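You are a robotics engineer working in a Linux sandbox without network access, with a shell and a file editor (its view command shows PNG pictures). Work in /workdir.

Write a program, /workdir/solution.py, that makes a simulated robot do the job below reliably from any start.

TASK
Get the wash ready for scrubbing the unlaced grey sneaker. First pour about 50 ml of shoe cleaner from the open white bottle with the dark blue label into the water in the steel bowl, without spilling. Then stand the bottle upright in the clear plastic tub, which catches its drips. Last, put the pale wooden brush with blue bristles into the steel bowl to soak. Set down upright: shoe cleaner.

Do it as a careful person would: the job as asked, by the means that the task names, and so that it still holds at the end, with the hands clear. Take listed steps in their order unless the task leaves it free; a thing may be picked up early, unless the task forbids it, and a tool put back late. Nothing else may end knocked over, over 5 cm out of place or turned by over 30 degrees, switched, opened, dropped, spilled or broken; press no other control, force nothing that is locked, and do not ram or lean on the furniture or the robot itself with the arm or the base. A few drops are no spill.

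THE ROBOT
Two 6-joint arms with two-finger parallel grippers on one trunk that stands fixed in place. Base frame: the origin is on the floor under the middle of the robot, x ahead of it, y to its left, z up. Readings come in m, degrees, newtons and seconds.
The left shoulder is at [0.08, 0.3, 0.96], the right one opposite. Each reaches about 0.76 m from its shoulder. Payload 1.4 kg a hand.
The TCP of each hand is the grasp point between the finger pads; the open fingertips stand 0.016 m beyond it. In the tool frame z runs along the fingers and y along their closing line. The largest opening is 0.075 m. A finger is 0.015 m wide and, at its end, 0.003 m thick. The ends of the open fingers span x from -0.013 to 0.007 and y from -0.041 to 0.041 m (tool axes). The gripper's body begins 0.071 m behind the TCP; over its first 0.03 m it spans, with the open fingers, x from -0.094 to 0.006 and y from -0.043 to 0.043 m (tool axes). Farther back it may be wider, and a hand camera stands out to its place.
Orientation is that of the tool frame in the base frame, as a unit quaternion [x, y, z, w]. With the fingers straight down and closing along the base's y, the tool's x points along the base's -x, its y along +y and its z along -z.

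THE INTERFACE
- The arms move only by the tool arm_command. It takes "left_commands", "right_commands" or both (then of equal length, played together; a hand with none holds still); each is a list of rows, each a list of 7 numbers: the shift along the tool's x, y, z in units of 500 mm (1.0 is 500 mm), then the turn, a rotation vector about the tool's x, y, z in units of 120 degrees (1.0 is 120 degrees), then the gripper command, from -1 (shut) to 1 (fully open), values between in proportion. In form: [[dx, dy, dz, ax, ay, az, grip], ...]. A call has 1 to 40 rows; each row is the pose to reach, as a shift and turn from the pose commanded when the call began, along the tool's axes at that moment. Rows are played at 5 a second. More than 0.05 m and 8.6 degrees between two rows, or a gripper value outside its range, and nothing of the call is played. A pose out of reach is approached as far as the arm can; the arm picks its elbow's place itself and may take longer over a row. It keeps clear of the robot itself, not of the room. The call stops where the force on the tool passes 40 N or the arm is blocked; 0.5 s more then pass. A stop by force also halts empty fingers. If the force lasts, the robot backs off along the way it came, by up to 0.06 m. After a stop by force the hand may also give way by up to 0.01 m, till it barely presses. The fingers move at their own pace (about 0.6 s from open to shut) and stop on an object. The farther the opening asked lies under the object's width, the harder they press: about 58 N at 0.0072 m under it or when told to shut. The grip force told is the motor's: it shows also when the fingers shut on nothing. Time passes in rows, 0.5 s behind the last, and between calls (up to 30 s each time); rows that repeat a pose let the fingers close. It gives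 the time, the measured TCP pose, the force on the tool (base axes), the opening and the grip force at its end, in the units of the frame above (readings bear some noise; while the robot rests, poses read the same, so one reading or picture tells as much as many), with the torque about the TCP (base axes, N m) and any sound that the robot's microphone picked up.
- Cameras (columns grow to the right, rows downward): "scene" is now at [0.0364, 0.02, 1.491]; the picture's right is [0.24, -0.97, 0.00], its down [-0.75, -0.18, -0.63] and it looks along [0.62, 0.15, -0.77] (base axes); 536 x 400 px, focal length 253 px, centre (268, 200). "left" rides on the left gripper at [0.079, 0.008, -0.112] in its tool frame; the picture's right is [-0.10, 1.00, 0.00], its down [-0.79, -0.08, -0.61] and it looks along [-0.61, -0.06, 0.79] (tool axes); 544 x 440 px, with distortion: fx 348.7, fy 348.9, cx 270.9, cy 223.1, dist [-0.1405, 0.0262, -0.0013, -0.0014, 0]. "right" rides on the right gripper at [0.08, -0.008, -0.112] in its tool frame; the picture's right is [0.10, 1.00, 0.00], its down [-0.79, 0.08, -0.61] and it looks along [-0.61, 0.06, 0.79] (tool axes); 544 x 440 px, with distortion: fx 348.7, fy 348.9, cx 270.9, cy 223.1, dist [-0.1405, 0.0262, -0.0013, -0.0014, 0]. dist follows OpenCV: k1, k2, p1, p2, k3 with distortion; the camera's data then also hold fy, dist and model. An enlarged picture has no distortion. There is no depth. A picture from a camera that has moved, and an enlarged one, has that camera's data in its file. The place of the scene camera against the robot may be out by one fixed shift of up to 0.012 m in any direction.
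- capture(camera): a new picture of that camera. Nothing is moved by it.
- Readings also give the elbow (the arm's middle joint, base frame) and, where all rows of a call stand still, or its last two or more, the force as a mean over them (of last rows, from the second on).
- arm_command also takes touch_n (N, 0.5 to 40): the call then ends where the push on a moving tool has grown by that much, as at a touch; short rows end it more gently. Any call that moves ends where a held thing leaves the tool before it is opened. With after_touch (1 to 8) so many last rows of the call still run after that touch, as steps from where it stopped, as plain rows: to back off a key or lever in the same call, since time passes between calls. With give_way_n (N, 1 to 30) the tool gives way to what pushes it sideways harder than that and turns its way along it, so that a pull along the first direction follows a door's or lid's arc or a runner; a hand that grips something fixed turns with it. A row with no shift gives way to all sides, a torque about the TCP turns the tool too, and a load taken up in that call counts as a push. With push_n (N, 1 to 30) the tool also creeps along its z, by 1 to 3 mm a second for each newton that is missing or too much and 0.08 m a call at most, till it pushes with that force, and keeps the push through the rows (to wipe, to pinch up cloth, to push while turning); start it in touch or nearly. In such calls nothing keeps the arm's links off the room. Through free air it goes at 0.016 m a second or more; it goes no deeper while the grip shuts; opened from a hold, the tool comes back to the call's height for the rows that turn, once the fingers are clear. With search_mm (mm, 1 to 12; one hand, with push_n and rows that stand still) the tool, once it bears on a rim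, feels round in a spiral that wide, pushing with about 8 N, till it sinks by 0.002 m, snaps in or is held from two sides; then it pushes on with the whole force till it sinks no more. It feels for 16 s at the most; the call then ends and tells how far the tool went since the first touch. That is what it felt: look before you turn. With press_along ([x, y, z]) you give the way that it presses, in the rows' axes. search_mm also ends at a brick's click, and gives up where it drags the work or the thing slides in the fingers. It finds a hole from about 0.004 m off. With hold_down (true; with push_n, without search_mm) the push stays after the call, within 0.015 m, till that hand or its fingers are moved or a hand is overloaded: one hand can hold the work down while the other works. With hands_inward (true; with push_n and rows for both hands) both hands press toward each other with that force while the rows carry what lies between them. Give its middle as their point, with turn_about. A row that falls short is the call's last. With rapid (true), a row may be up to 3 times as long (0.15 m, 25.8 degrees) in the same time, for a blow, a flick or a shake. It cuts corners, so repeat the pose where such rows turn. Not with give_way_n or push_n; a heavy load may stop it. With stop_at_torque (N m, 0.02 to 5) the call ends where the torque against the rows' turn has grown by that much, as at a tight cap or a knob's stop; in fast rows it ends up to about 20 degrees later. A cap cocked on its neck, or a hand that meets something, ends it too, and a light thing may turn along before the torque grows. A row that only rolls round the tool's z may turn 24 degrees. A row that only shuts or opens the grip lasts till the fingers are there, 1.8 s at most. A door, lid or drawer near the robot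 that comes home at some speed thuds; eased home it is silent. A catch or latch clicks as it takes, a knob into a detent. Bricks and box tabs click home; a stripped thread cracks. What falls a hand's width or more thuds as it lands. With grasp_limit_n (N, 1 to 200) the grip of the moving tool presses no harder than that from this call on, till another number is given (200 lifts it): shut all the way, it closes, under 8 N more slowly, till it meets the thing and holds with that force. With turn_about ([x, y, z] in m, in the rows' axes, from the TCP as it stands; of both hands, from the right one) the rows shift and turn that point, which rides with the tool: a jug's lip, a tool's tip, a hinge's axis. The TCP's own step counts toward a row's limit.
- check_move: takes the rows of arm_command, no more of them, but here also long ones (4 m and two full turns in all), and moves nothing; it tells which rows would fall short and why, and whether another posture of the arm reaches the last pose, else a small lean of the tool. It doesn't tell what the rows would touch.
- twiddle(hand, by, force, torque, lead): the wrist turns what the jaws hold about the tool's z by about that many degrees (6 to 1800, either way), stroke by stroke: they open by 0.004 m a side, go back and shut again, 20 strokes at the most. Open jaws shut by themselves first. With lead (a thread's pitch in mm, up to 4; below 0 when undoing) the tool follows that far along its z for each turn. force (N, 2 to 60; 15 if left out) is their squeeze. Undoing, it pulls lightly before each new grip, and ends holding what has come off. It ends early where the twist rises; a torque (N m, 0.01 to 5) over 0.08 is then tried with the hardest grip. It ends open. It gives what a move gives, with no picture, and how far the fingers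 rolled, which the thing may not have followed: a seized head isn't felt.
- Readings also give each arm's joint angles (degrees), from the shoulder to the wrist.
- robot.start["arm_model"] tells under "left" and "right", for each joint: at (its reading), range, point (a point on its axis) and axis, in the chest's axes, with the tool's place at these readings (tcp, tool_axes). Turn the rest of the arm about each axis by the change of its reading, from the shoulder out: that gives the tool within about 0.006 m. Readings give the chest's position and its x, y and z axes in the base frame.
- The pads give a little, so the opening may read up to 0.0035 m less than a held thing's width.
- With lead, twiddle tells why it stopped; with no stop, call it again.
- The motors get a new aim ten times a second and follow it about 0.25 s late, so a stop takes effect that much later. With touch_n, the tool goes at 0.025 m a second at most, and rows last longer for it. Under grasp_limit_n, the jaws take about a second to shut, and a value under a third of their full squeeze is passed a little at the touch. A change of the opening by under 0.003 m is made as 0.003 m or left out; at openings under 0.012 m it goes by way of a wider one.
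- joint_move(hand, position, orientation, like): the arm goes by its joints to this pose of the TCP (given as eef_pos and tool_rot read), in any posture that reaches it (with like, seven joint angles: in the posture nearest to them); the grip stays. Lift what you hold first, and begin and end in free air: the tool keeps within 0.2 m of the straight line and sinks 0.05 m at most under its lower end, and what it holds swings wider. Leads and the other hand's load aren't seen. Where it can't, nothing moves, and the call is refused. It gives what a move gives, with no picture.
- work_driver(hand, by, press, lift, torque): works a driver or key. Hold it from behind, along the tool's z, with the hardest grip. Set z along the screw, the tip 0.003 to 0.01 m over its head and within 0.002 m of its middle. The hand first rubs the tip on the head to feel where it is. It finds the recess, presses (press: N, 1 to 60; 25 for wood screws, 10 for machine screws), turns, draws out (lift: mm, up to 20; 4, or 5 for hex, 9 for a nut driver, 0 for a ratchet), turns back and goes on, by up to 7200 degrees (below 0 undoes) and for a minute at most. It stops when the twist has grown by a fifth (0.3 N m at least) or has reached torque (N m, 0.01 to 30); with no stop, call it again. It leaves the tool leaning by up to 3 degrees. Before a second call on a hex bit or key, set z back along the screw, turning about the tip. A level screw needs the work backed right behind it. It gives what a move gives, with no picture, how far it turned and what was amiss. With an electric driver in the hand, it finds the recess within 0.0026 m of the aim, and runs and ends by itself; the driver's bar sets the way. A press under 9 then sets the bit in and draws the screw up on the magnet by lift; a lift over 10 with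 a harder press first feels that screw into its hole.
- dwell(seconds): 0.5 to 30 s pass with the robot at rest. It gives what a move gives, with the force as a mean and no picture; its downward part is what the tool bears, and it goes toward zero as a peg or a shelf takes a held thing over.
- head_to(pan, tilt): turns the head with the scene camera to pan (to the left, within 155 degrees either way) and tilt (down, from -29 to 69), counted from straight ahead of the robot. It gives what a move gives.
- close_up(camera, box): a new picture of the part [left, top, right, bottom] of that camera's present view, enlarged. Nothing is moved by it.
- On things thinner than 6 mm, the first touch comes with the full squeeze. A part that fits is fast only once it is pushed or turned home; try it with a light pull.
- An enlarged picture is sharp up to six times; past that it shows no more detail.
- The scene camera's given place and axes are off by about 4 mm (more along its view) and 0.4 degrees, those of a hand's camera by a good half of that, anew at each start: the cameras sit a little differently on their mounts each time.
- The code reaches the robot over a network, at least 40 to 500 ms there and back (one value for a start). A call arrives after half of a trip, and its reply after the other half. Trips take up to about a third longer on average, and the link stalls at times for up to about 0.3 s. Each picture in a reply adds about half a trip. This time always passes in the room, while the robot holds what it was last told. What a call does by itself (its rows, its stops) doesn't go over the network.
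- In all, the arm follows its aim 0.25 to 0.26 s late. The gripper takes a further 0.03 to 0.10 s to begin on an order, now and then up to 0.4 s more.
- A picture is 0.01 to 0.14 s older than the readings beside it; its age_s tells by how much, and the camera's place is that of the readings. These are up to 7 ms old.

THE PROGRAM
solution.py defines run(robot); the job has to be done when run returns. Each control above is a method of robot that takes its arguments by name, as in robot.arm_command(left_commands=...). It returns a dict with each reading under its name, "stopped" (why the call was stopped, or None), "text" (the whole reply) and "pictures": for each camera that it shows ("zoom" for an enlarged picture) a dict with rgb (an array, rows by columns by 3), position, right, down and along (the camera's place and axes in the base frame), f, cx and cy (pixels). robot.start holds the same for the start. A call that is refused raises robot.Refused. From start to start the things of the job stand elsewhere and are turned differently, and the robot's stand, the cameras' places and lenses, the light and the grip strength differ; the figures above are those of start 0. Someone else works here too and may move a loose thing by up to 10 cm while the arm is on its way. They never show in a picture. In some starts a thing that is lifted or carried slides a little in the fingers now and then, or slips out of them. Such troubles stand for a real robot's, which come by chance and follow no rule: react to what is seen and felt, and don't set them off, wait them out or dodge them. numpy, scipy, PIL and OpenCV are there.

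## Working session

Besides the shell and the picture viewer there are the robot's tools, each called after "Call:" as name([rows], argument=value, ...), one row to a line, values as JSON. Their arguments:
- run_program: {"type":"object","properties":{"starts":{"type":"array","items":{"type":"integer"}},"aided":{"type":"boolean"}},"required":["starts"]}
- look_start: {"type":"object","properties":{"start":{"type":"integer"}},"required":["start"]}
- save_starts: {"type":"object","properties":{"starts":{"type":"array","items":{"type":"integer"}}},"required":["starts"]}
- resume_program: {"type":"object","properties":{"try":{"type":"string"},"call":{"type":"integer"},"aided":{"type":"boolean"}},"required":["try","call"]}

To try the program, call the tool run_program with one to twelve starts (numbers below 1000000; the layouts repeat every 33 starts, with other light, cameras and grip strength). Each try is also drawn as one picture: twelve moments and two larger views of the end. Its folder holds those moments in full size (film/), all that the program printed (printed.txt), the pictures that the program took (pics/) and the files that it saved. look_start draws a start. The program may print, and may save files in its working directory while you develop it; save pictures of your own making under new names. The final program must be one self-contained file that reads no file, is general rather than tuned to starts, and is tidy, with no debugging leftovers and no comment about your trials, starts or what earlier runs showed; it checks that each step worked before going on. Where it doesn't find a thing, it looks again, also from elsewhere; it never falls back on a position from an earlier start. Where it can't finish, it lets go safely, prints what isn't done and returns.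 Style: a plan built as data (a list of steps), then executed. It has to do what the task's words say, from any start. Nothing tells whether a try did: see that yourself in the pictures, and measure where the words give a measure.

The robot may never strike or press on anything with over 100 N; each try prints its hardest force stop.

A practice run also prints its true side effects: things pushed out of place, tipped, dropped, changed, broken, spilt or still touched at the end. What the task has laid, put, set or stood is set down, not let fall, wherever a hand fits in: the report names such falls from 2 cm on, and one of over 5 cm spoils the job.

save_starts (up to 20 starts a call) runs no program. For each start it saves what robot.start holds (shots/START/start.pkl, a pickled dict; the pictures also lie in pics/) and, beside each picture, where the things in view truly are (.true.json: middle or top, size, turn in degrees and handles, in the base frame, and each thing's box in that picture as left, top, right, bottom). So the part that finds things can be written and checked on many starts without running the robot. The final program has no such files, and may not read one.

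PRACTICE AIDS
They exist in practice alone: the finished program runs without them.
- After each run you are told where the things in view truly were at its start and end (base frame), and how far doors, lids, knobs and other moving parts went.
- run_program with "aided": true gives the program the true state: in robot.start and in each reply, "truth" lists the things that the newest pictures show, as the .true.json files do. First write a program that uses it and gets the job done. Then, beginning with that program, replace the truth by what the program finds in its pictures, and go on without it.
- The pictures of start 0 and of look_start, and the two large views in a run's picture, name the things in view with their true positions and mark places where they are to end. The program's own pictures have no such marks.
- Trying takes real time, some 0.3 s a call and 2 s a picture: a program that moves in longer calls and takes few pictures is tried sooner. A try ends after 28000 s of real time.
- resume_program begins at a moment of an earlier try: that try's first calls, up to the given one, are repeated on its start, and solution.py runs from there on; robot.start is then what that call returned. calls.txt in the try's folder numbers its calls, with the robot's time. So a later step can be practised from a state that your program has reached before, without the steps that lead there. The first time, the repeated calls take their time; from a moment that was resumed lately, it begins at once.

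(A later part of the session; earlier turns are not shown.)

```bash
cd /workdir; cat src/f_job.py
```

```text
# ---------------------------------------------------------------- the job

# back: how many steps to go back after trouble; needless: tells when the step can be left out
Step = namedtuple("Step", "goal action arguments back needless", defaults=((), 0, lambda: False))
MOST_TROUBLES = 20
AMOUNT = 50.0      # ml to pour
EMPTYING = 16.0    # ml that leave the bottle for each degree that its tilt of first flow grows
FLOW = 6.0         # ml that one dip pours for each degree beyond that tilt
DIP = np.array([-8, -7, -5, -3, -1, 0, 0, 0, 0, -2, -5] + [-8] * 9)    # each row's degrees from a dip's deepest


class Job:
    def __init__(self, robot):
        self.link = Link(robot)
        self.left, self.right = self.arms = Arm(self.link, "left"), Arm(self.link, "right")
        self.bottle, self.bowl, self.tub, self.brush = self.things = Bottle(), Bowl(), Tub(), Brush()
        self.eyes = Eyes(self.link, self.arms, self.things)
        self.shifting = self.afloat = False
        self.taken = set()
        self.levels, self.poured, self.deepest = [], 0.0, FIRST_ROLL

    def plan(self):
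        bottle, brush = self.bottle, self.brush
        return [
            Step("find the things", self.look_round),
            Step("measure the right arm against them", self.measure, (self.right,)),
            Step("measure the left arm against them", self.measure, (self.left,)),
            Step("bring the bottle within reach", self.shift,
                 (bottle, self.pouring_grasp, self.neck_grasp, self.right, 0.68), 0, self.dosed),
            Step("take the bottle", self.take, (bottle, self.pouring_grasp), 1, self.dosed),
            Step("pour the cleaner into the bowl", self.pour, (), 2, self.dosed),
            Step("hold the bottle for the tub", self.take, (bottle, self.standing_grasp), 0, self.in_tub),
            Step("stand the bottle in the tub", self.stand_in_tub, (), 1, self.in_tub),
            Step("bring the brush within reach", self.shift,
                 (brush, self.soaking_grasp, self.any_brush_grasp, self.left, 0.48), 0, self.soaking),
            Step("take the brush", self.take, (brush, self.soaking_grasp), 1, self.soaking),
            Step("put the brush into the bowl", self.soak, (), 2, self.soaking),
            Step("leave the bottle standing in the tub", self.expect_in_tub, (), 5),
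        ]

    # what has been done

    def dosed(self):
        return self.poured >= AMOUNT - 3.0

    def in_tub(self):
        out = box_distance(self.bottle.foot - self.tub.foot, self.tub.yaw, self.tub.length, self.tub.width)
        return not self.carrier(self.bottle) and out < -0.035

    def soaking(self):
        return self.afloat

    # helpers

    def others(self, *apart_from):
        return [thing for thing in self.eyes.standing if thing not in apart_from]

    def carrier(self, thing):
        return next((arm for arm in self.arms if arm.hold and arm.hold.thing is thing), None)

    def pouring_grasp(self, bottle):
        return body_grasp(self.right, bottle, self.others(self.bottle))

    def neck_grasp(self, bottle):
        return neck_grasp(self.arms, bottle, self.others(self.bottle))

    def standing_grasp(self, bottle):
        return neck_grasp(self.arms, bottle, self.others(self.bottle), self.tub)

    def soaking_grasp(self, brush):
        return brush_grasp(self.arms, brush, self.others(self.brush), self.bowl)

    def any_brush_grasp(self, brush):
        return brush_grasp(self.arms, brush, self.others(self.brush))

    def expect_unmoved(self):
        for thing in self.eyes.survey(self.others()):
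            raise Trouble(f"the {thing.name} has been moved")

    def expect_sighted(self, arm, thing):
        if not self.eyes.sight(arm, thing):
            raise Trouble(f"the {thing.name} is not where it was")

    def expect_held(self, arm):
        if not arm.gripping:
            raise Trouble(f"the {arm.hold.thing.name} has slipped from the fingers")

    def expect_in_tub(self):
        if not self.in_tub():
            raise Trouble("the bottle does not stand in the tub")

    def park(self, arm):
        """Take an empty hand out from among the things and out of the scene camera's view of them."""
        side = np.sign(arm.base[1])
        goal = arm.base + 0.275 * heading(23.0 * side) + 0.97 * UP, tool_axes(23.0 * side, 88.0)
        way_back, arm.way_back = arm.way_back, []
        if way_back:
            arm.move(*way_back, speed=0.08)
        if np.linalg.norm(goal[0] - arm.pose[0]) > 0.04:
            arm.travel(goal, self.others())

    def overlook(self, arm, towards):
        """Hold an empty hand where its camera shows the table in a direction."""
        reach = np.clip(apart(towards, arm.base) - 0.16, 0.3, 0.56)
        bearing = arm.bearing(towards)
        arm.travel((arm.base + reach * heading(bearing) + (TABLE + 0.22) * UP, tool_axes(bearing, 55.0)), self.others())

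    def carry(self, arm, goal):
        poses = carrying_poses(arm, goal, self.others())
        if poses is None:
            raise Trouble(f"there is no way for the {arm.hold.thing.name}")
        arm.move(*poses)
        self.expect_held(arm)

    def bring(self, arm, target, choose_poses):
        """Carry a held thing to the first of some poses at a target, look again there, and choose them anew."""
        def measured_poses():
            self.eyes.sight_held(arm)
            self.eyes.watch(arm)
            poses = choose_poses(arm, arm.hold, target, self.others())
            if poses is None:
                self.put_aside(arm)
                raise Trouble(f"the hand cannot reach the {target.name} with that grip")
            return poses

        self.carry(arm, measured_poses()[0])
        self.expect_unmoved()
        return measured_poses()

    def set_down(self, arm, over, pose):
        """Lower a held thing, let it take its own weight, let go, and back away."""
        thing = arm.hold.thing
        arm.settle(*over, within=0.003)
        arm.move(pose, speed=0.05, free=False)
        if arm.pose[0][2] > pose[0][2] + 0.02:
            arm.move(over, speed=0.05, free=False)
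            raise Trouble(f"something is in the way of the {thing.name}")
        arm.unload(*raised(arm, pose, -0.004))
        self.leave(arm)
        arm.set_opening(WIDEST)
        self.park(arm)

    def put_aside(self, arm):
        """Stand a held thing on the nearest free place."""
        thing, (foot, _) = arm.hold.thing, arm.held_pose(arm.joints)
        for place in sorted(free_places(self.eyes.bare, thing, self.others()), key=lambda place: apart(place, foot)):
            poses = set_down_poses(arm, arm.hold, place, self.others(), over=0.025)
            if poses:
                self.carry(arm, poses[0])
                self.set_down(arm, *poses)
                return
        raise Trouble(f"there is no free place for the {thing.name}")

    def leave(self, arm):
        """Note that a held thing is now under the hand."""
        thing, (foot, rot) = arm.hold.thing, arm.held_pose(arm.joints)
        thing.foot, thing.yaw, thing.measured = at_height(foot, TABLE), azimuth(rot[:, 0]), False
        arm.hold, arm.way_back = None, way_out(arm, arm.pose)
        arm.expect_load(0.0)

    # steps

    def look_round(self):
        """Find every thing that is in no hand; what is missing is looked for again from elsewhere."""
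        def loose():
            things = [self.bottle, self.bowl, self.tub] + [self.brush] * (not self.afloat)
            return [thing for thing in things if not self.carrier(thing)]

        def missing():
            return [thing for thing in loose() if thing.foot is None]

        for arm in self.arms:
            if not arm.hold:
                self.park(arm)
        if self.eyes.view is None:
            self.eyes.face(3.0)
            self.eyes.calibrate(self.bowl)
        self.eyes.survey(loose())
        if self.brush in self.taken and self.brush in loose() and self.bowl.foot is not None:
            if self.brush.foot is None or apart(self.brush.foot, self.bowl.foot) < self.bowl.radius:
                self.afloat = self.brush.floats_in(self.bowl, self.eyes.close_look(self.bowl, self.bowl.foot))
        for arm, aside in product(self.arms, (0.0, -0.2, 0.2)):
            if missing() and not arm.hold:
                self.overlook(arm, WORK_AREA + [0.1, aside, 0.0])
                picture = self.eyes.through_hand(arm)
                self.park(arm)
                for thing in missing():
                    self.eyes.locate(thing, picture)
        for thing in missing():
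            raise Trouble(f"the {thing.name} is not to be seen")

    def measure(self, arm):
        self.overlook(arm, self.bottle.foot)
        self.expect_sighted(arm, self.bottle)
        self.park(arm)

    def shift(self, thing, working_grasp, first_grasp, worker, reach):
        """If no grasp fit for the work reaches a thing, first move it to a free place nearer the working arm."""
        if not self.carrier(thing):
            self.shifting = working_grasp(thing) is None
        if not self.shifting:
            return
        self.take(thing, first_grasp)
        arm, moved = self.carrier(thing), copy(thing)
        places = sorted(free_places(self.eyes.bare, thing, self.others()),
                        key=lambda place: apart(place, thing.foot) + 3.0 * max(0.0, apart(place, worker.base) - reach))
        for place in places[:80]:
            poses = set_down_poses(arm, arm.hold, place, self.others(), over=0.025)
            if poses:
                moved.foot, moved.yaw = place, azimuth(poses[1][1] @ arm.hold.rot[:, 0])
                if working_grasp(moved):
                    break
        else:
            raise Trouble(f"there is no free place for the {thing.name}")
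        self.carry(arm, poses[0])
        self.set_down(arm, *poses)
        self.shifting = False
        self.look_round()

    def take(self, thing, find_grasp):
        """Come in to a grasp in stages, looking at each, then shut the fingers and lift a little."""
        if self.carrier(thing):
            return
        grasp = find_grasp(thing)
        if grasp is None:
            raise Trouble(f"no grasp reaches the {thing.name}")
        arm = grasp.arm
        near, far = way_out(arm, grasp_pose(grasp, thing))
        arm.travel(far, self.others())
        self.expect_unmoved()
        thing.failed_grasps.append(grasp)
        arm.way_back = [far]
        arm.move(near)
        self.expect_sighted(arm, thing)
        arm.way_back = way_out(arm, grasp_pose(grasp, thing))
        arm.settle(*arm.way_back[0], within=0.004)
        arm.move(grasp_pose(grasp, thing), speed=0.04)
        self.eyes.sight(arm, thing)
        arm.settle(*grasp_pose(grasp, thing), within=0.004)
        if apart(arm.pose[0], thing.foot) > grasp.short or abs((arm.pose[0] - thing.foot - grasp.point)[2]) > 0.008:
            raise Trouble(f"the fingers do not get round the {thing.name}")
        arm.set_opening(0.0)
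        if abs(arm.read("width") - grasp.width) > 0.008:
            raise Trouble(f"the fingers have missed the {thing.name}")
        thing.failed_grasps.clear()
        self.taken.add(thing)
        arm.hold, arm.way_back = hold_at(arm.pose, thing, arm.read("width")), []
        arm.expect_load(thing.weight, 0.3 * thing.weight)
        arm.move(in_the_open(arm, self.others(), 0.025), speed=0.06)
        self.expect_held(arm)

    def pour(self):
        arm = self.right
        upright, halfway, leaning = self.bring(arm, self.bowl, pouring_poses)
        arm.move(halfway, leaning)
        arm.settle(*leaning, within=0.006)
        command = arm.command
        try:
            self.dose(arm, command)
        finally:
            if arm.gripping and not arm.adrift:
                arm.roll(command, np.linspace(np.degrees((command - arm.command) @ ROLL), 0.0, 10)[1:])
                arm.move(halfway, upright)

    def calm_water(self, known):
        """Millilitres in the bowl. Stirred water reads high, so a changed reading has to hold for a while."""
        level, last = self.eyes.water(self.bowl), known
        for count in range(6):
            if None not in (level, last) and abs(level - last) < 2.0:
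                return level
            self.link.call("dwell", seconds=2.0)
            level, last = self.eyes.water(self.bowl), level if count else None
        raise Trouble("the water's level cannot be read")

    def read_poured(self):
        """Measure how far the water stands over its readings from before the first flow."""
        self.levels.append(self.calm_water(self.levels[-1] if self.levels else None))
        self.poured = self.levels[-1] - np.median([level for level in self.levels if level < self.levels[0] + 6.0])

    def dose(self, arm, leaning):
        """Pour in short dips of the wrist, each as much deeper as the rise of the water calls for."""
        self.read_poured()
        earlier, self.deepest = self.poured, max(FIRST_ROLL + 10.0, self.deepest - 12.0)
        while not self.dosed():
            if self.deepest > LAST_ROLL:
                raise Trouble("no more cleaner comes out")
            arm.roll(leaning, self.deepest - FIRST_ROLL + DIP)
            self.expect_held(arm)
            self.read_poured()
            dose, missing = self.levels[-1] - self.levels[-2], AMOUNT - self.poured
            wanted = missing / max(1.0, np.ceil(missing / 14.0))
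            if self.poured - earlier < 2.5:
                self.deepest += min(4.0, missing / FLOW)
            else:
                self.deepest += dose / EMPTYING + (wanted - dose) / FLOW

    def stand_in_tub(self):
        arm = self.carrier(self.bottle)
        self.set_down(arm, *self.bring(arm, self.tub, tub_poses))
        self.look_round()
        self.expect_in_tub()

    def soak(self):
        arm = self.carrier(self.brush)
        over, afloat = self.bring(arm, self.bowl, soaking_poses)
        arm.settle(*over, within=0.005)
        arm.move(afloat, speed=0.06, free=False)
        self.leave(arm)
        arm.way_back = [over]
        arm.set_opening(WIDEST)
        self.look_round()
        if not self.afloat:
            raise Trouble("the brush is not in the bowl")

    # trouble

    def steady(self):
        """Take command of stopped arms again, and open the hands that hold nothing."""
        for arm in self.arms:
            if arm.hold and not arm.gripping:
                self.leave(arm)
            if arm.adrift:
                arm.resume()
            if not arm.hold and arm.grip < 1.0:
                arm.set_opening(WIDEST)

    def let_go(self):
        """Stand whatever is still held on a free place, and take the hands away."""
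        self.steady()
        for arm in self.arms:
            if arm.gripping:
                self.put_aside(arm)
            else:
                self.park(arm)


def run(robot):
    job = Job(robot)
    plan, index, troubles, shaken = job.plan(), 0, 0, False
    while index < len(plan) and troubles < MOST_TROUBLES:
        step = plan[index]
        try:
            if shaken:
                job.steady()
                job.look_round()
                index, shaken = index - step.back, False
            else:
                if not step.needless():
                    step.action(*step.arguments)
                index += 1
        except Trouble as trouble:
            print(f"Trouble while trying to {step.goal}: {trouble}.")
            troubles, shaken = troubles + 1, True
    if index == len(plan):
        print(f"Done: about {job.poured:.0f} ml poured, the bottle is in the tub, the brush is in the bowl.")
        return
    try:
        job.let_go()
    except Trouble as trouble:
        print(f"Trouble while letting go: {trouble}.")
    print("Not done: " + "; ".join(step.goal for step in plan[index:]) + ".")
```

```bash
cd /workdir; cat src/a_geom.py src/b_vision.py
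```

```text
"""Pour shoe cleaner into the bowl, stand the bottle in the tub, and put the brush in to soak."""
from collections import namedtuple
from copy import copy
from itertools import product

import cv2
import numpy as np
from scipy.spatial.transform import Rotation

UP = np.array([0.0, 0.0, 1.0])


class Trouble(Exception):
    """A step could not be carried out."""


# ---------------------------------------------------------------- geometry

def turn(vector):
    """Rotation matrix of a rotation vector (radians)."""
    return cv2.Rodrigues(np.asarray(vector, float))[0]


def turn_between(start, end):
    """Rotation vector, in base axes, that takes one orientation to another."""
    return Rotation.from_matrix(end @ start.T).as_rotvec()


def yawed(degrees):
    return turn(np.radians(degrees) * UP)


def unit(vector):
    return vector / np.maximum(np.linalg.norm(vector, axis=-1, keepdims=True), 1e-12)


def heading(degrees):
    """Level unit vector(s) at an azimuth."""
    angle = np.radians(degrees)
    return np.stack([np.cos(angle), np.sin(angle), 0.0 * angle], -1)


def azimuth(vector):
    return np.degrees(np.arctan2(vector[1], vector[0]))


def at_height(point, z):
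    return np.array([point[0], point[1], z])


def apart(one, other):
    """Level distance between two points."""
    return float(np.hypot(one[0] - other[0], one[1] - other[1]))


def tool_axes(towards, pitch, lean=0.0):
    """Fingers pointing to an azimuth and pitched down, then leant about that azimuth."""
    across = heading(towards + 90.0)
    along = heading(towards) * np.cos(np.radians(pitch)) - UP * np.sin(np.radians(pitch))
    return turn(np.radians(lean) * heading(towards)) @ np.c_[np.cross(across, along), across, along]


def eased(count):
    """Fractions of a way, starting and ending gently."""
    return (1.0 - np.cos(np.pi * np.arange(1, count + 1) / count)) / 2.0


def solid(out, above):
    """Distance from a prism, given the distances beyond its side and its top; below 0 inside."""
    return np.hypot(np.maximum(out, 0.0), np.maximum(above, 0.0)) + np.minimum(np.maximum(out, above), 0.0)


def box_distance(points, yaw, length, width):
    """Level distance of points from a rectangle about the origin; below 0 inside."""
    along, across = (np.abs(points[..., :2] @ heading(yaw + angle)[:2]) for angle in (0.0, 90.0))
    return solid(along - length / 2, across - width / 2)


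def placed_balls(balls, origin, rot):
    """Balls (x, y, z, radius) taken from their own frame to the one it is placed in."""
    return np.c_[balls[:, :3] @ rot.T + origin, balls[:, 3]]


def in_sight(eye, points, balls):
    """Which points no ball hides from the eye."""
    rays, centres = points - eye, balls[:, :3] - eye
    nearest = np.clip(rays @ centres.T / (rays ** 2).sum(1)[:, None], 0.0, 1.0)
    return (np.linalg.norm(nearest[..., None] * rays[:, None] - centres, axis=-1) > balls[:, 3]).all(1)


# ---------------------------------------------------------------- pictures

TABLE = 0.75
PALE, BLUE, LIGHT = np.eye(3)

Fit = namedtuple("Fit", "x doubt seen fits")    # parameters, their covariance, and which points are in view and agree


def ramp(values, low, high):
    return np.clip((values - low) / (high - low), 0.0, 1.0)


class Picture:
    """A picture as three shades against the table's wood: paleness (not red), blueness and light.

    shift and rot correct the camera's given place.
    """

    def __init__(self, data, shift, rot=np.eye(3)):
        self.eye = rot @ data["position"] + shift
        self.axes = unit(np.array([data["right"], data["down"], data["along"]])) @ rot.T
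        self.focal = np.array([data["f"], data.get("fy", data["f"])])
        self.centre = np.array([data["cx"], data["cy"]])
        self.dist = data.get("dist", [0.0] * 5)
        smooth = cv2.GaussianBlur(np.asarray(data["rgb"], np.float32), (0, 0), 0.8)
        red, green, blue = cv2.split(np.log(smooth + 8.0))
        self.shades = cv2.merge([green - red, blue - green, green])
        wood = (np.abs(red - green - 0.42) < 0.18) & (np.abs(green - blue - 0.28) < 0.2)
        self.shades -= np.median(self.shades[wood], 0) if wood.any() else np.float32([-0.42, -0.28, 4.6])

    def project(self, points):
        x, y, z = np.moveaxis((points - self.eye) @ self.axes.T, -1, 0)
        x, y = np.clip([x, y] / np.maximum(z, 1e-3), -3.0, 3.0)
        k1, k2, p1, p2, _ = self.dist
        r = x * x + y * y
        grown = 1.0 + r * (k1 + r * k2)
        bent = [x * grown + 2 * p1 * x * y + p2 * (r + 2 * x * x), y * grown + p1 * (r + 2 * y * y) + 2 * p2 * x * y]
        return np.stack(bent, -1) * self.focal + self.centre

    def shows(self, pixels):
        return ((pixels > 2) & (pixels < np.array(self.shades.shape[1::-1]) - 3)).all(-1)

    def sample(self, pixels):
        return cv2.remap(self.shades, np.float32(pixels), None, cv2.INTER_LINEAR, borderMode=cv2.BORDER_REPLICATE)

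    def normals(self, edges):
        """Pixels of edge points, and the normals there toward the richer side."""
        pixels = self.project(edges)
        along = unit(pixels[:, 1] - pixels[:, 0])
        return pixels[:, 0], np.c_[along[:, 1], -along[:, 0]]


def curve(points, mix, kept=slice(None)):
    """Edge points along a line that has more of a mix of shades on its left.

    Each row holds a point, a point just farther along the line, and the mix.
    """
    further = points + 1e-4 * unit(np.gradient(points, axis=0))
    return np.stack([points, further, np.broadcast_to(mix, points.shape)], 1)[kept]


def arc(radius, height, middle, half, count):
    return radius * heading(np.linspace(middle - half, middle + half, count)) + height * UP


def rounded_box(length, width, corner, height):
    """Anticlockwise outline of a rectangle with round corners, in even steps."""
    corners = [heading(np.linspace(0, 90, 8) + 90 * i) * corner
               + [x * (length / 2 - corner), y * (width / 2 - corner), height]
               for i, (x, y) in enumerate([(1, 1), (-1, 1), (-1, -1), (1, -1)])]
    line = np.vstack(corners + [corners[0][:1]])
    run = np.r_[0.0, np.cumsum(np.linalg.norm(np.diff(line, axis=0), axis=1))]
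    return np.stack([np.interp(np.linspace(0, run[-1], 70, endpoint=False), run, axis) for axis in line.T], 1)


def silhouette(eye, upper, lower, mix):
    """Edge points round the body between two level rims, which has more of a mix than what is behind it."""
    facing = (np.cross(np.gradient(upper, axis=0), upper - lower) * (eye - upper)).sum(1) > 0.0
    parts = [curve(upper, mix, ~facing) if eye[2] > upper[0, 2] else curve(upper, -mix, facing),
             curve(lower, mix, facing) if eye[2] > lower[0, 2] else curve(lower, -mix, ~facing)]
    for i in np.flatnonzero(facing != np.roll(facing, 1)):
        parts.append(curve(np.linspace(upper[i], lower[i], 7), mix if facing[i] else -mix, slice(1, -1)))
    return np.vstack(parts)


def contrast(differences, mixes):
    """How much shades rise in the way of their mixes; for a mix of zero, how much they change at all."""
    change = np.linalg.norm(differences * [0.5, 0.5, 0.3], axis=-1)
    return np.where(mixes.any(-1), (differences * mixes).sum(-1), change)


def best_shift(picture, pixels, normals, mixes, reach):
    """The shift of a whole outline, in pixels, that puts most of it on edges."""
    seen = picture.shows(pixels)
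    if not seen.any():
        return np.zeros(2)
    pixels, normals, mixes = pixels[seen], normals[seen], mixes[seen]
    steps = np.arange(-reach, reach + 1.0, 2.0)
    shifts = np.stack(np.meshgrid(steps, steps), -1).reshape(-1, 1, 2)
    richer, poorer = (picture.sample(pixels + shifts + aside * normals) for aside in (3, -3))
    rise = contrast(richer - poorer, mixes)
    score = np.clip(rise / 0.25, -0.3, 1.0).mean(1) - 0.05 * (shifts[:, 0] ** 2).sum(1) / reach ** 2
    return shifts[np.argmax(score), 0]


def nearest_edges(picture, pixels, normals, mixes, reach):
    """For each point, how far along its normal the strongest edge lies, and whether there is one."""
    steps = np.arange(-reach - 1.0, reach + 1.01, 0.5)
    profile = picture.sample(pixels[:, None] + steps[:, None] * normals[:, None])
    rise, steps = contrast(profile[:, 4:] - profile[:, :-4], mixes[:, None]), steps[2:-2]
    best = np.argmax(rise[:, 1:-1] * (1.0 - 0.4 * (steps[1:-1] / reach) ** 2), 1) + 1
    before, peak, after = (rise[np.arange(len(best)), best + k] for k in (-1, 0, 1))
    offsets = steps[best] + 0.25 * np.clip((before - after) / np.minimum(before - 2 * peak + after, -1e-9), -1, 1)
    return offsets, (peak > 0.025) & (peak >= np.maximum(before, after))


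def descend(picture, placed, mixes, state, search, reaches):
    """Move parameters of unit prior to where the model's edges lie on the nearest ones in the picture."""
    for reach in [None] * bool(search) + list(reaches):
        pixels, normals = picture.normals(placed(state))
        seen = picture.shows(pixels)
        if reach is None:
            offsets, found = normals @ best_shift(picture, pixels, normals, mixes, search), True
            scales = [10.0 * search]
        else:
            offsets, found = nearest_edges(picture, pixels, normals, mixes, reach)
            scales = np.geomspace(reach, max(1.0, reach / 5.0), 6)
        slopes = np.stack([((picture.project(placed(state + nudge)[:, 0]) - pixels) * normals).sum(1) / 0.01
                           for nudge in 0.01 * np.eye(len(state))], 1)
        change = np.zeros(len(state))
        for scale in scales:
            weights = (seen & found) / (1.0 + ((offsets - slopes @ change) / scale) ** 2) ** 2 / 6.0
            information = slopes.T @ (weights[:, None] * slopes) + np.eye(len(state))
            change = np.linalg.solve(information, slopes.T @ (weights * offsets) - state)
        state = state + change
    return Fit(state, np.linalg.inv(information), seen, seen & found & (np.abs(offsets - slopes @ change) < 1.5))


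def fit_edges(picture, placed, mixes, doubt, search=0, reaches=(8, 5, 3), restarts=0):
    """Find the parameters that lay a model's edges on those of the picture.

    placed(x) gives the edge points for parameters x, whose prior is 0 with covariance doubt.
    With search, the outline is first shifted as a whole by up to so many pixels.
    With restarts, so many draws from the prior are tried as well.
    """
    root = np.linalg.cholesky(doubt)
    starts = np.vstack([np.zeros(len(root)), np.random.default_rng(0).normal(size=(restarts, len(root)))])
    fits = [descend(picture, lambda state: placed(root @ state), mixes, start, search, reaches) for start in starts]
    best = max(fits, key=lambda fit: fit.fits.sum() - fit.x @ fit.x)
    return best._replace(x=root @ best.x, doubt=root @ best.doubt @ root.T)


# ---------------------------------------------------------------- the things

Place = namedtuple("Place", "foot yaw share")    # share: how much of the outline in view agrees
CELL = 0.003
GRID = np.array([[(x, y, TABLE) for y in np.arange(-0.52, 0.45, CELL)] for x in np.arange(0.2, 1.0, CELL)])
PATCH = np.stack(np.meshgrid(*[np.arange(-40, 41) * CELL] * 2, indexing="ij"), -1)


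def from_above(picture, height):
    """The three shades over the table's grid, for what lies at this height above it."""
    pixels = picture.project(GRID + height * UP)
    return cv2.split(picture.sample(pixels) * np.float32(picture.shows(pixels))[..., None])


def mean_over(values, region):
    """Mean of a map over a region of PATCH round each cell."""
    return cv2.filter2D(np.float32(values), -1, np.float32(region / region.sum()))


class Thing:
    """Something of known shape on the table. foot is the middle of its underside."""

    name, height, span, yaws = "", 0.0, 0.0, [0.0]
    balls = np.zeros((0, 4))
    crisp = 1.0    # the share of its outline that is not ragged

    def __init__(self):
        self.foot, self.yaw = None, 0.0
        self.measured = False    # in a close-up, since a hand last had it
        self.failed_grasps = []

    def outline(self, eye):
        """Edges in the thing's own frame, as seen from a point of that frame."""
        raise NotImplementedError

    def likeness(self, picture):
        """For each of yaws, how much each cell of the grid looks like the thing."""
        raise NotImplementedError

    def distance(self, points):
        """Distance of points from the thing's surface."""
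        raise NotImplementedError

    def edges(self, eye, foot, rot, screens):
        """Edge points about the foot in base axes that no screen hides, their mixes, and their share of all."""
        edges = self.outline(rot.T @ (eye - foot))
        shown = in_sight(eye, edges[:, 0] @ rot.T + foot, screens)
        return edges[shown, :2] @ rot.T, edges[shown, 2], shown.mean()

    def candidates(self, picture):
        """The likeliest feet and yaws; for a thing that had a place, only those near it."""
        scores = np.array(self.likeness(picture))
        if self.foot is not None:
            scores[:, np.linalg.norm(GRID - self.foot, axis=-1) > 0.13] = -1.0
        for _ in range(3):
            yaw, *cell = np.unravel_index(np.argmax(scores), scores.shape)
            foot = GRID[tuple(cell)]
            yield foot, self.yaws[yaw]
            scores[:, np.linalg.norm(GRID - foot, axis=-1) < 0.04] = -1.0

    def fit(self, picture, foot, yaw, screens, search=40, height_doubt=0.003, restarts=0):
        """A place refined on a picture; None unless enough of the outline is seen and agrees."""
        doubt = np.diag([0.02, 0.02, height_doubt, 0.15 if len(self.yaws) > 1 else 1e-6]) ** 2
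        for stage in ((search, (12, 8, 5), restarts), (0, (5, 3, 3))):
            edges, mixes, shown = self.edges(picture.eye, foot, yawed(yaw), screens)
            if shown < 0.25:
                return None
            x, _, seen, fits = fit_edges(picture, lambda x: edges @ turn(x[3] * UP).T + foot + x[:3],
                                         mixes, doubt, *stage)
            foot, yaw = foot + x[:3], yaw + np.degrees(x[3])
        share = fits.sum() / max(seen.sum(), 1)
        return Place(foot, yaw, share) if share > 0.55 * self.crisp and shown * fits.mean() > 0.22 else None

    def identify(self, picture, foot, yaw, screens):
        """The thing's place if it is what a close-up shows about here, else None."""
        return self.fit(picture, foot, yaw, screens, restarts=5)


class Bottle(Thing):
    name, height, span = "shoe cleaner bottle", 0.188, 0.24
    radius, neck_radius, label = 0.0313, 0.0124, (0.017, 0.1167)
    profile = np.array([[0.008, 0.0313], [0.134, 0.0313], [0.140, 0.030], [0.150, 0.0243], [0.160, 0.0174]])
    balls = np.array([[0.0, 0.0, height, 0.031] for height in np.linspace(0.03, 0.128, 6)] + [[0.0, 0.0, 0.174, 0.016]]
                     + [[*(0.024 * heading(angle) + 0.007 * UP), 0.008] for angle in range(0, 360, 45)])
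    weight, centre = 2.5, 0.07 * UP

    def outline(self, eye):
        towards, distance = azimuth(eye), np.hypot(*eye[:2])
        high = eye[2] > self.height    # only then is it the table that the flanks stand against
        white, navy = high * (0.7 * PALE + 0.3 * LIGHT), high * 0.5 * (PALE + BLUE)
        heights = np.r_[np.linspace(0.02, 0.11, 22), np.linspace(0.12, 0.156, 10)]
        radii = np.interp(heights, *self.profile.T)
        grazing = (radii - np.gradient(radii, heights) * (heights - eye[2])) / distance
        flank = np.degrees(np.arccos(np.clip(grazing, -0.8, 0.8)))
        mix = np.where(heights[:, None] < self.label[1], navy, white)
        parts = [curve(arc(self.radius, self.label[1], towards, 62, 24), 0.5 * (LIGHT - BLUE)),
                 curve(arc(self.radius, self.label[0], towards, 62, 14), 0.5 * (BLUE - LIGHT)),
                 curve(arc(self.radius - 0.001, 0.004, towards, 62, 18), white),
                 curve(arc(self.neck_radius, self.height, towards + 180 * high, 70, 8), white)]
        for side in (1, -1):
            body = radii[:, None] * heading(towards + side * flank) + heights[:, None] * UP
            neck = self.neck_radius * heading(towards + side * 88.0) + np.linspace(0.174, 0.185, 4)[:, None] * UP
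            parts += [curve(body, side * mix, np.abs(grazing) < 0.8), curve(neck, side * white)]
        return np.vstack(parts)

    def likeness(self, picture):
        reach = np.linalg.norm(PATCH, axis=-1)
        pale, blue, _ = np.moveaxis([from_above(picture, height) for height in (0.02, 0.04, 0.06)], 1, 0)
        navy = (ramp(blue, 0.4, 0.65) * ramp(pale, 0.15, 0.3)).mean(0)
        pale, _, light = np.moveaxis([from_above(picture, height) for height in (0.11, 0.13)], 1, 0)
        white = (ramp(pale, 0.15, 0.3) * ramp(light, 0.1, 0.5)).mean(0)
        return [mean_over(navy, reach < 0.028) * mean_over(white, reach < 0.022)]

    def distance(self, points):
        out, up = np.linalg.norm((points - self.foot)[:, :2], axis=1), points[:, 2] - self.foot[2]
        return np.minimum(solid(out - self.radius, up - 0.148), solid(out - 0.016, up - self.height))


class Bowl(Thing):
    name, height, span, radius = "steel bowl", 0.085, 0.24, 0.0954
    level = 0.04    # of the water
    wall = np.array([[0.04, 0.002], [0.051, 0.009], [0.062, 0.02], [0.075, 0.04], [0.084, 0.057], [0.094, 0.085]])

    def outline(self, eye):
        return curve(arc(self.radius, self.height, 0.0, 178.0, 90), PALE)

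    def likeness(self, picture):
        reach = np.linalg.norm(PATCH, axis=-1)
        pale, _, light = from_above(picture, self.height)
        grey = ramp(pale, 0.15, 0.3) * ramp(light, -0.2, 0.1)
        return [mean_over(grey, np.abs(reach - 0.075) < 0.016) - mean_over(grey, np.abs(reach - 0.106) < 0.008)]

    def radius_at(self, height):
        return np.interp(height, self.wall[:, 1], self.wall[:, 0])

    def distance(self, points):
        out, up = np.linalg.norm((points - self.foot)[:, :2], axis=1), points[:, 2] - self.foot[2]
        heights = np.linspace(self.wall[0, 1], self.height, 30)
        return np.hypot(out[:, None] - self.radius_at(heights), up[:, None] - heights).min(1) - 0.002

    def water(self, picture, foot, screens):
        """Millilitres of water, from where its edge meets the far wall; None if that is not seen."""
        rim = curve(arc(1.0, 0.0, azimuth(foot - picture.eye), 105.0, 150), PALE + BLUE)

        def edge(x):
            return rim[:, :2] * self.radius_at(self.level + x[0]) + foot + (self.level + x[0]) * UP

        rim = rim[in_sight(picture.eye, edge([0.0])[:, 0], screens)]
        if len(rim) < 30:
            return None
        x, _, _, fits = fit_edges(picture, edge, rim[:, 2], np.array([[0.01 ** 2]]), 0, (20, 12, 8, 5, 3, 3))
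        if fits.mean() < 0.4:
            return None
        self.level += x[0]
        return 1e6 * np.pi * np.mean(self.radius_at(np.linspace(0.0, self.level, 200)) ** 2) * self.level


class Tub(Thing):
    name, height, span, yaws = "plastic tub", 0.041, 0.2, np.arange(0.0, 180.0, 10.0)
    length, width, flange = 0.142, 0.112, 0.0114
    balls = np.array([*product(np.linspace(-0.05, 0.05, 5), np.linspace(-0.036, 0.036, 4), [0.026], [0.022])])

    def outline(self, eye):
        mix = 0.7 * PALE + 0.3 * LIGHT
        inner = rounded_box(self.length - 2 * self.flange, self.width - 2 * self.flange, 0.0163, self.height)
        return np.vstack([curve(rounded_box(self.length, self.width, 0.022, self.height), mix), curve(inner, -mix)])

    def likeness(self, picture):
        pale = ramp(from_above(picture, self.height)[0], 0.0, 0.3)
        scores = []
        for yaw in self.yaws:
            out = box_distance(PATCH, yaw, self.length - 0.04, self.width - 0.04) - 0.02
            flange, outside, inside = (mean_over(pale, np.abs(out - at) < 0.005) for at in (-0.005, 0.009, -0.02))
            scores.append(flange - np.maximum(outside, inside))
        return scores

    def distance(self, points):
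        return solid(box_distance(points - self.foot, self.yaw, self.length, self.width),
                     points[:, 2] - self.foot[2] - self.height)


class Brush(Thing):
    name, height, span, yaws = "brush", 0.044, 0.34, np.arange(0.0, 180.0, 10.0)
    length, width = 0.098, 0.041
    balls = np.array([[x, 0.0, 0.022, 0.022] for x in (-0.028, 0.0, 0.028)]
                     + [[x, y, z, 0.007] for x, y, z in product((-0.042, 0.042), (-0.0135, 0.0135), (0.007, 0.037))])
    weight, centre = 0.5, 0.03 * UP
    roll = 0.0    # degrees about its length, from standing on its bristles

    # about its middle: the upper and lower rims of its two parts, and balls that fill them
    block = rounded_box(length, width, 0.0075, 0.0212), rounded_box(length, width, 0.0075, 0.0055)
    tuft = rounded_box(0.086, 0.034, 0.008, 0.005), rounded_box(0.09, 0.038, 0.008, -0.0195)
    block_balls = np.array([*product(np.linspace(-0.038, 0.038, 9), (-0.011, 0.0, 0.011), [0.013], [0.0085])])
    tuft_balls = np.array([*product(np.linspace(-0.038, 0.038, 9), (-0.011, 0.0, 0.011), [-0.013, -0.003], [0.0085])])

    @property
    def crisp(self):
        return 0.8 if self.roll else 1.0

    def lie(self):
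        """The brush's middle over its foot, and its axes."""
        return (self.width if self.roll % 180.0 else self.height) / 2 * UP, turn([np.radians(self.roll), 0.0, 0.0])

    def outline(self, eye):
        middle, rot = self.lie()
        eye = (eye - middle) @ rot
        edges = silhouette(eye, *self.block, 0.5 * (LIGHT - BLUE))
        if self.roll:
            tuft = silhouette(eye, *self.tuft, 0.5 * BLUE)
            edges = np.vstack([edges[in_sight(eye, edges[:, 0], self.tuft_balls)],
                               tuft[in_sight(eye, tuft[:, 0], self.block_balls) & (tuft[:, 0, 2] < 0.0)]])
        edges[:, :2] = edges[:, :2] @ rot.T + middle
        return edges

    def likeness(self, picture):
        pale, blue, light = np.moveaxis([from_above(picture, height) for height in (0.01, 0.036)], 1, 0)
        wood = ramp(-blue, 0.1, 0.22) * ramp(light, 0.15, 0.4) * ramp(-pale, -0.36, -0.28)
        bristles = ramp(blue, 0.5, 0.8) * ramp(-light, 0.0, 0.4)
        near = np.linalg.norm(PATCH, axis=-1) < 0.06
        both = ramp(np.minimum(mean_over(wood.mean(0), near), mean_over(bristles.mean(0), near)), 0.0, 0.02)
        body = (wood + bristles).min(0)
        outs = [box_distance(PATCH, yaw, self.length, self.width) for yaw in self.yaws]
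        return [(mean_over(body, out < 0.0) - mean_over(body, np.abs(out - 0.014) < 0.008)) * (0.2 + 0.8 * both)
                for out in outs]

    def blue_share(self, picture, place):
        """How much of a line round the bristles' tips shows blue."""
        middle, rot = self.lie()
        tips = self.tuft[1] * [1.0, 0.92, 0.87] @ rot.T + middle
        return (picture.sample(picture.project(tips @ yawed(place.yaw).T + place.foot)[None])[0] @ BLUE > 0.5).mean()

    def identify(self, picture, foot, yaw, screens):
        """Of the ways that the brush can lie, keep the one with blue bristles whose outline agrees best."""
        kept, best, best_share = self.roll, None, 0.0
        for self.roll in (0.0, 85.0, -85.0, 180.0):
            place = self.fit(picture, foot, yaw, screens, restarts=5)
            if place and place.share > best_share and self.blue_share(picture, place) > 0.03:
                kept, best, best_share = self.roll, place, place.share
        self.roll = kept
        return best

    def floats_in(self, bowl, picture):
        """Whether the brush's wood or bristles show on the water."""
        surface = np.vstack([arc(radius, 0.06, 0.0, 178.0, 60) for radius in np.linspace(0.01, 0.06, 11)]) + bowl.foot
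        blue = picture.sample(picture.project(surface)[None])[0] @ BLUE
        return ((blue < -0.12) | (blue > 0.6)).mean() > 0.12

    distance = Tub.distance
```

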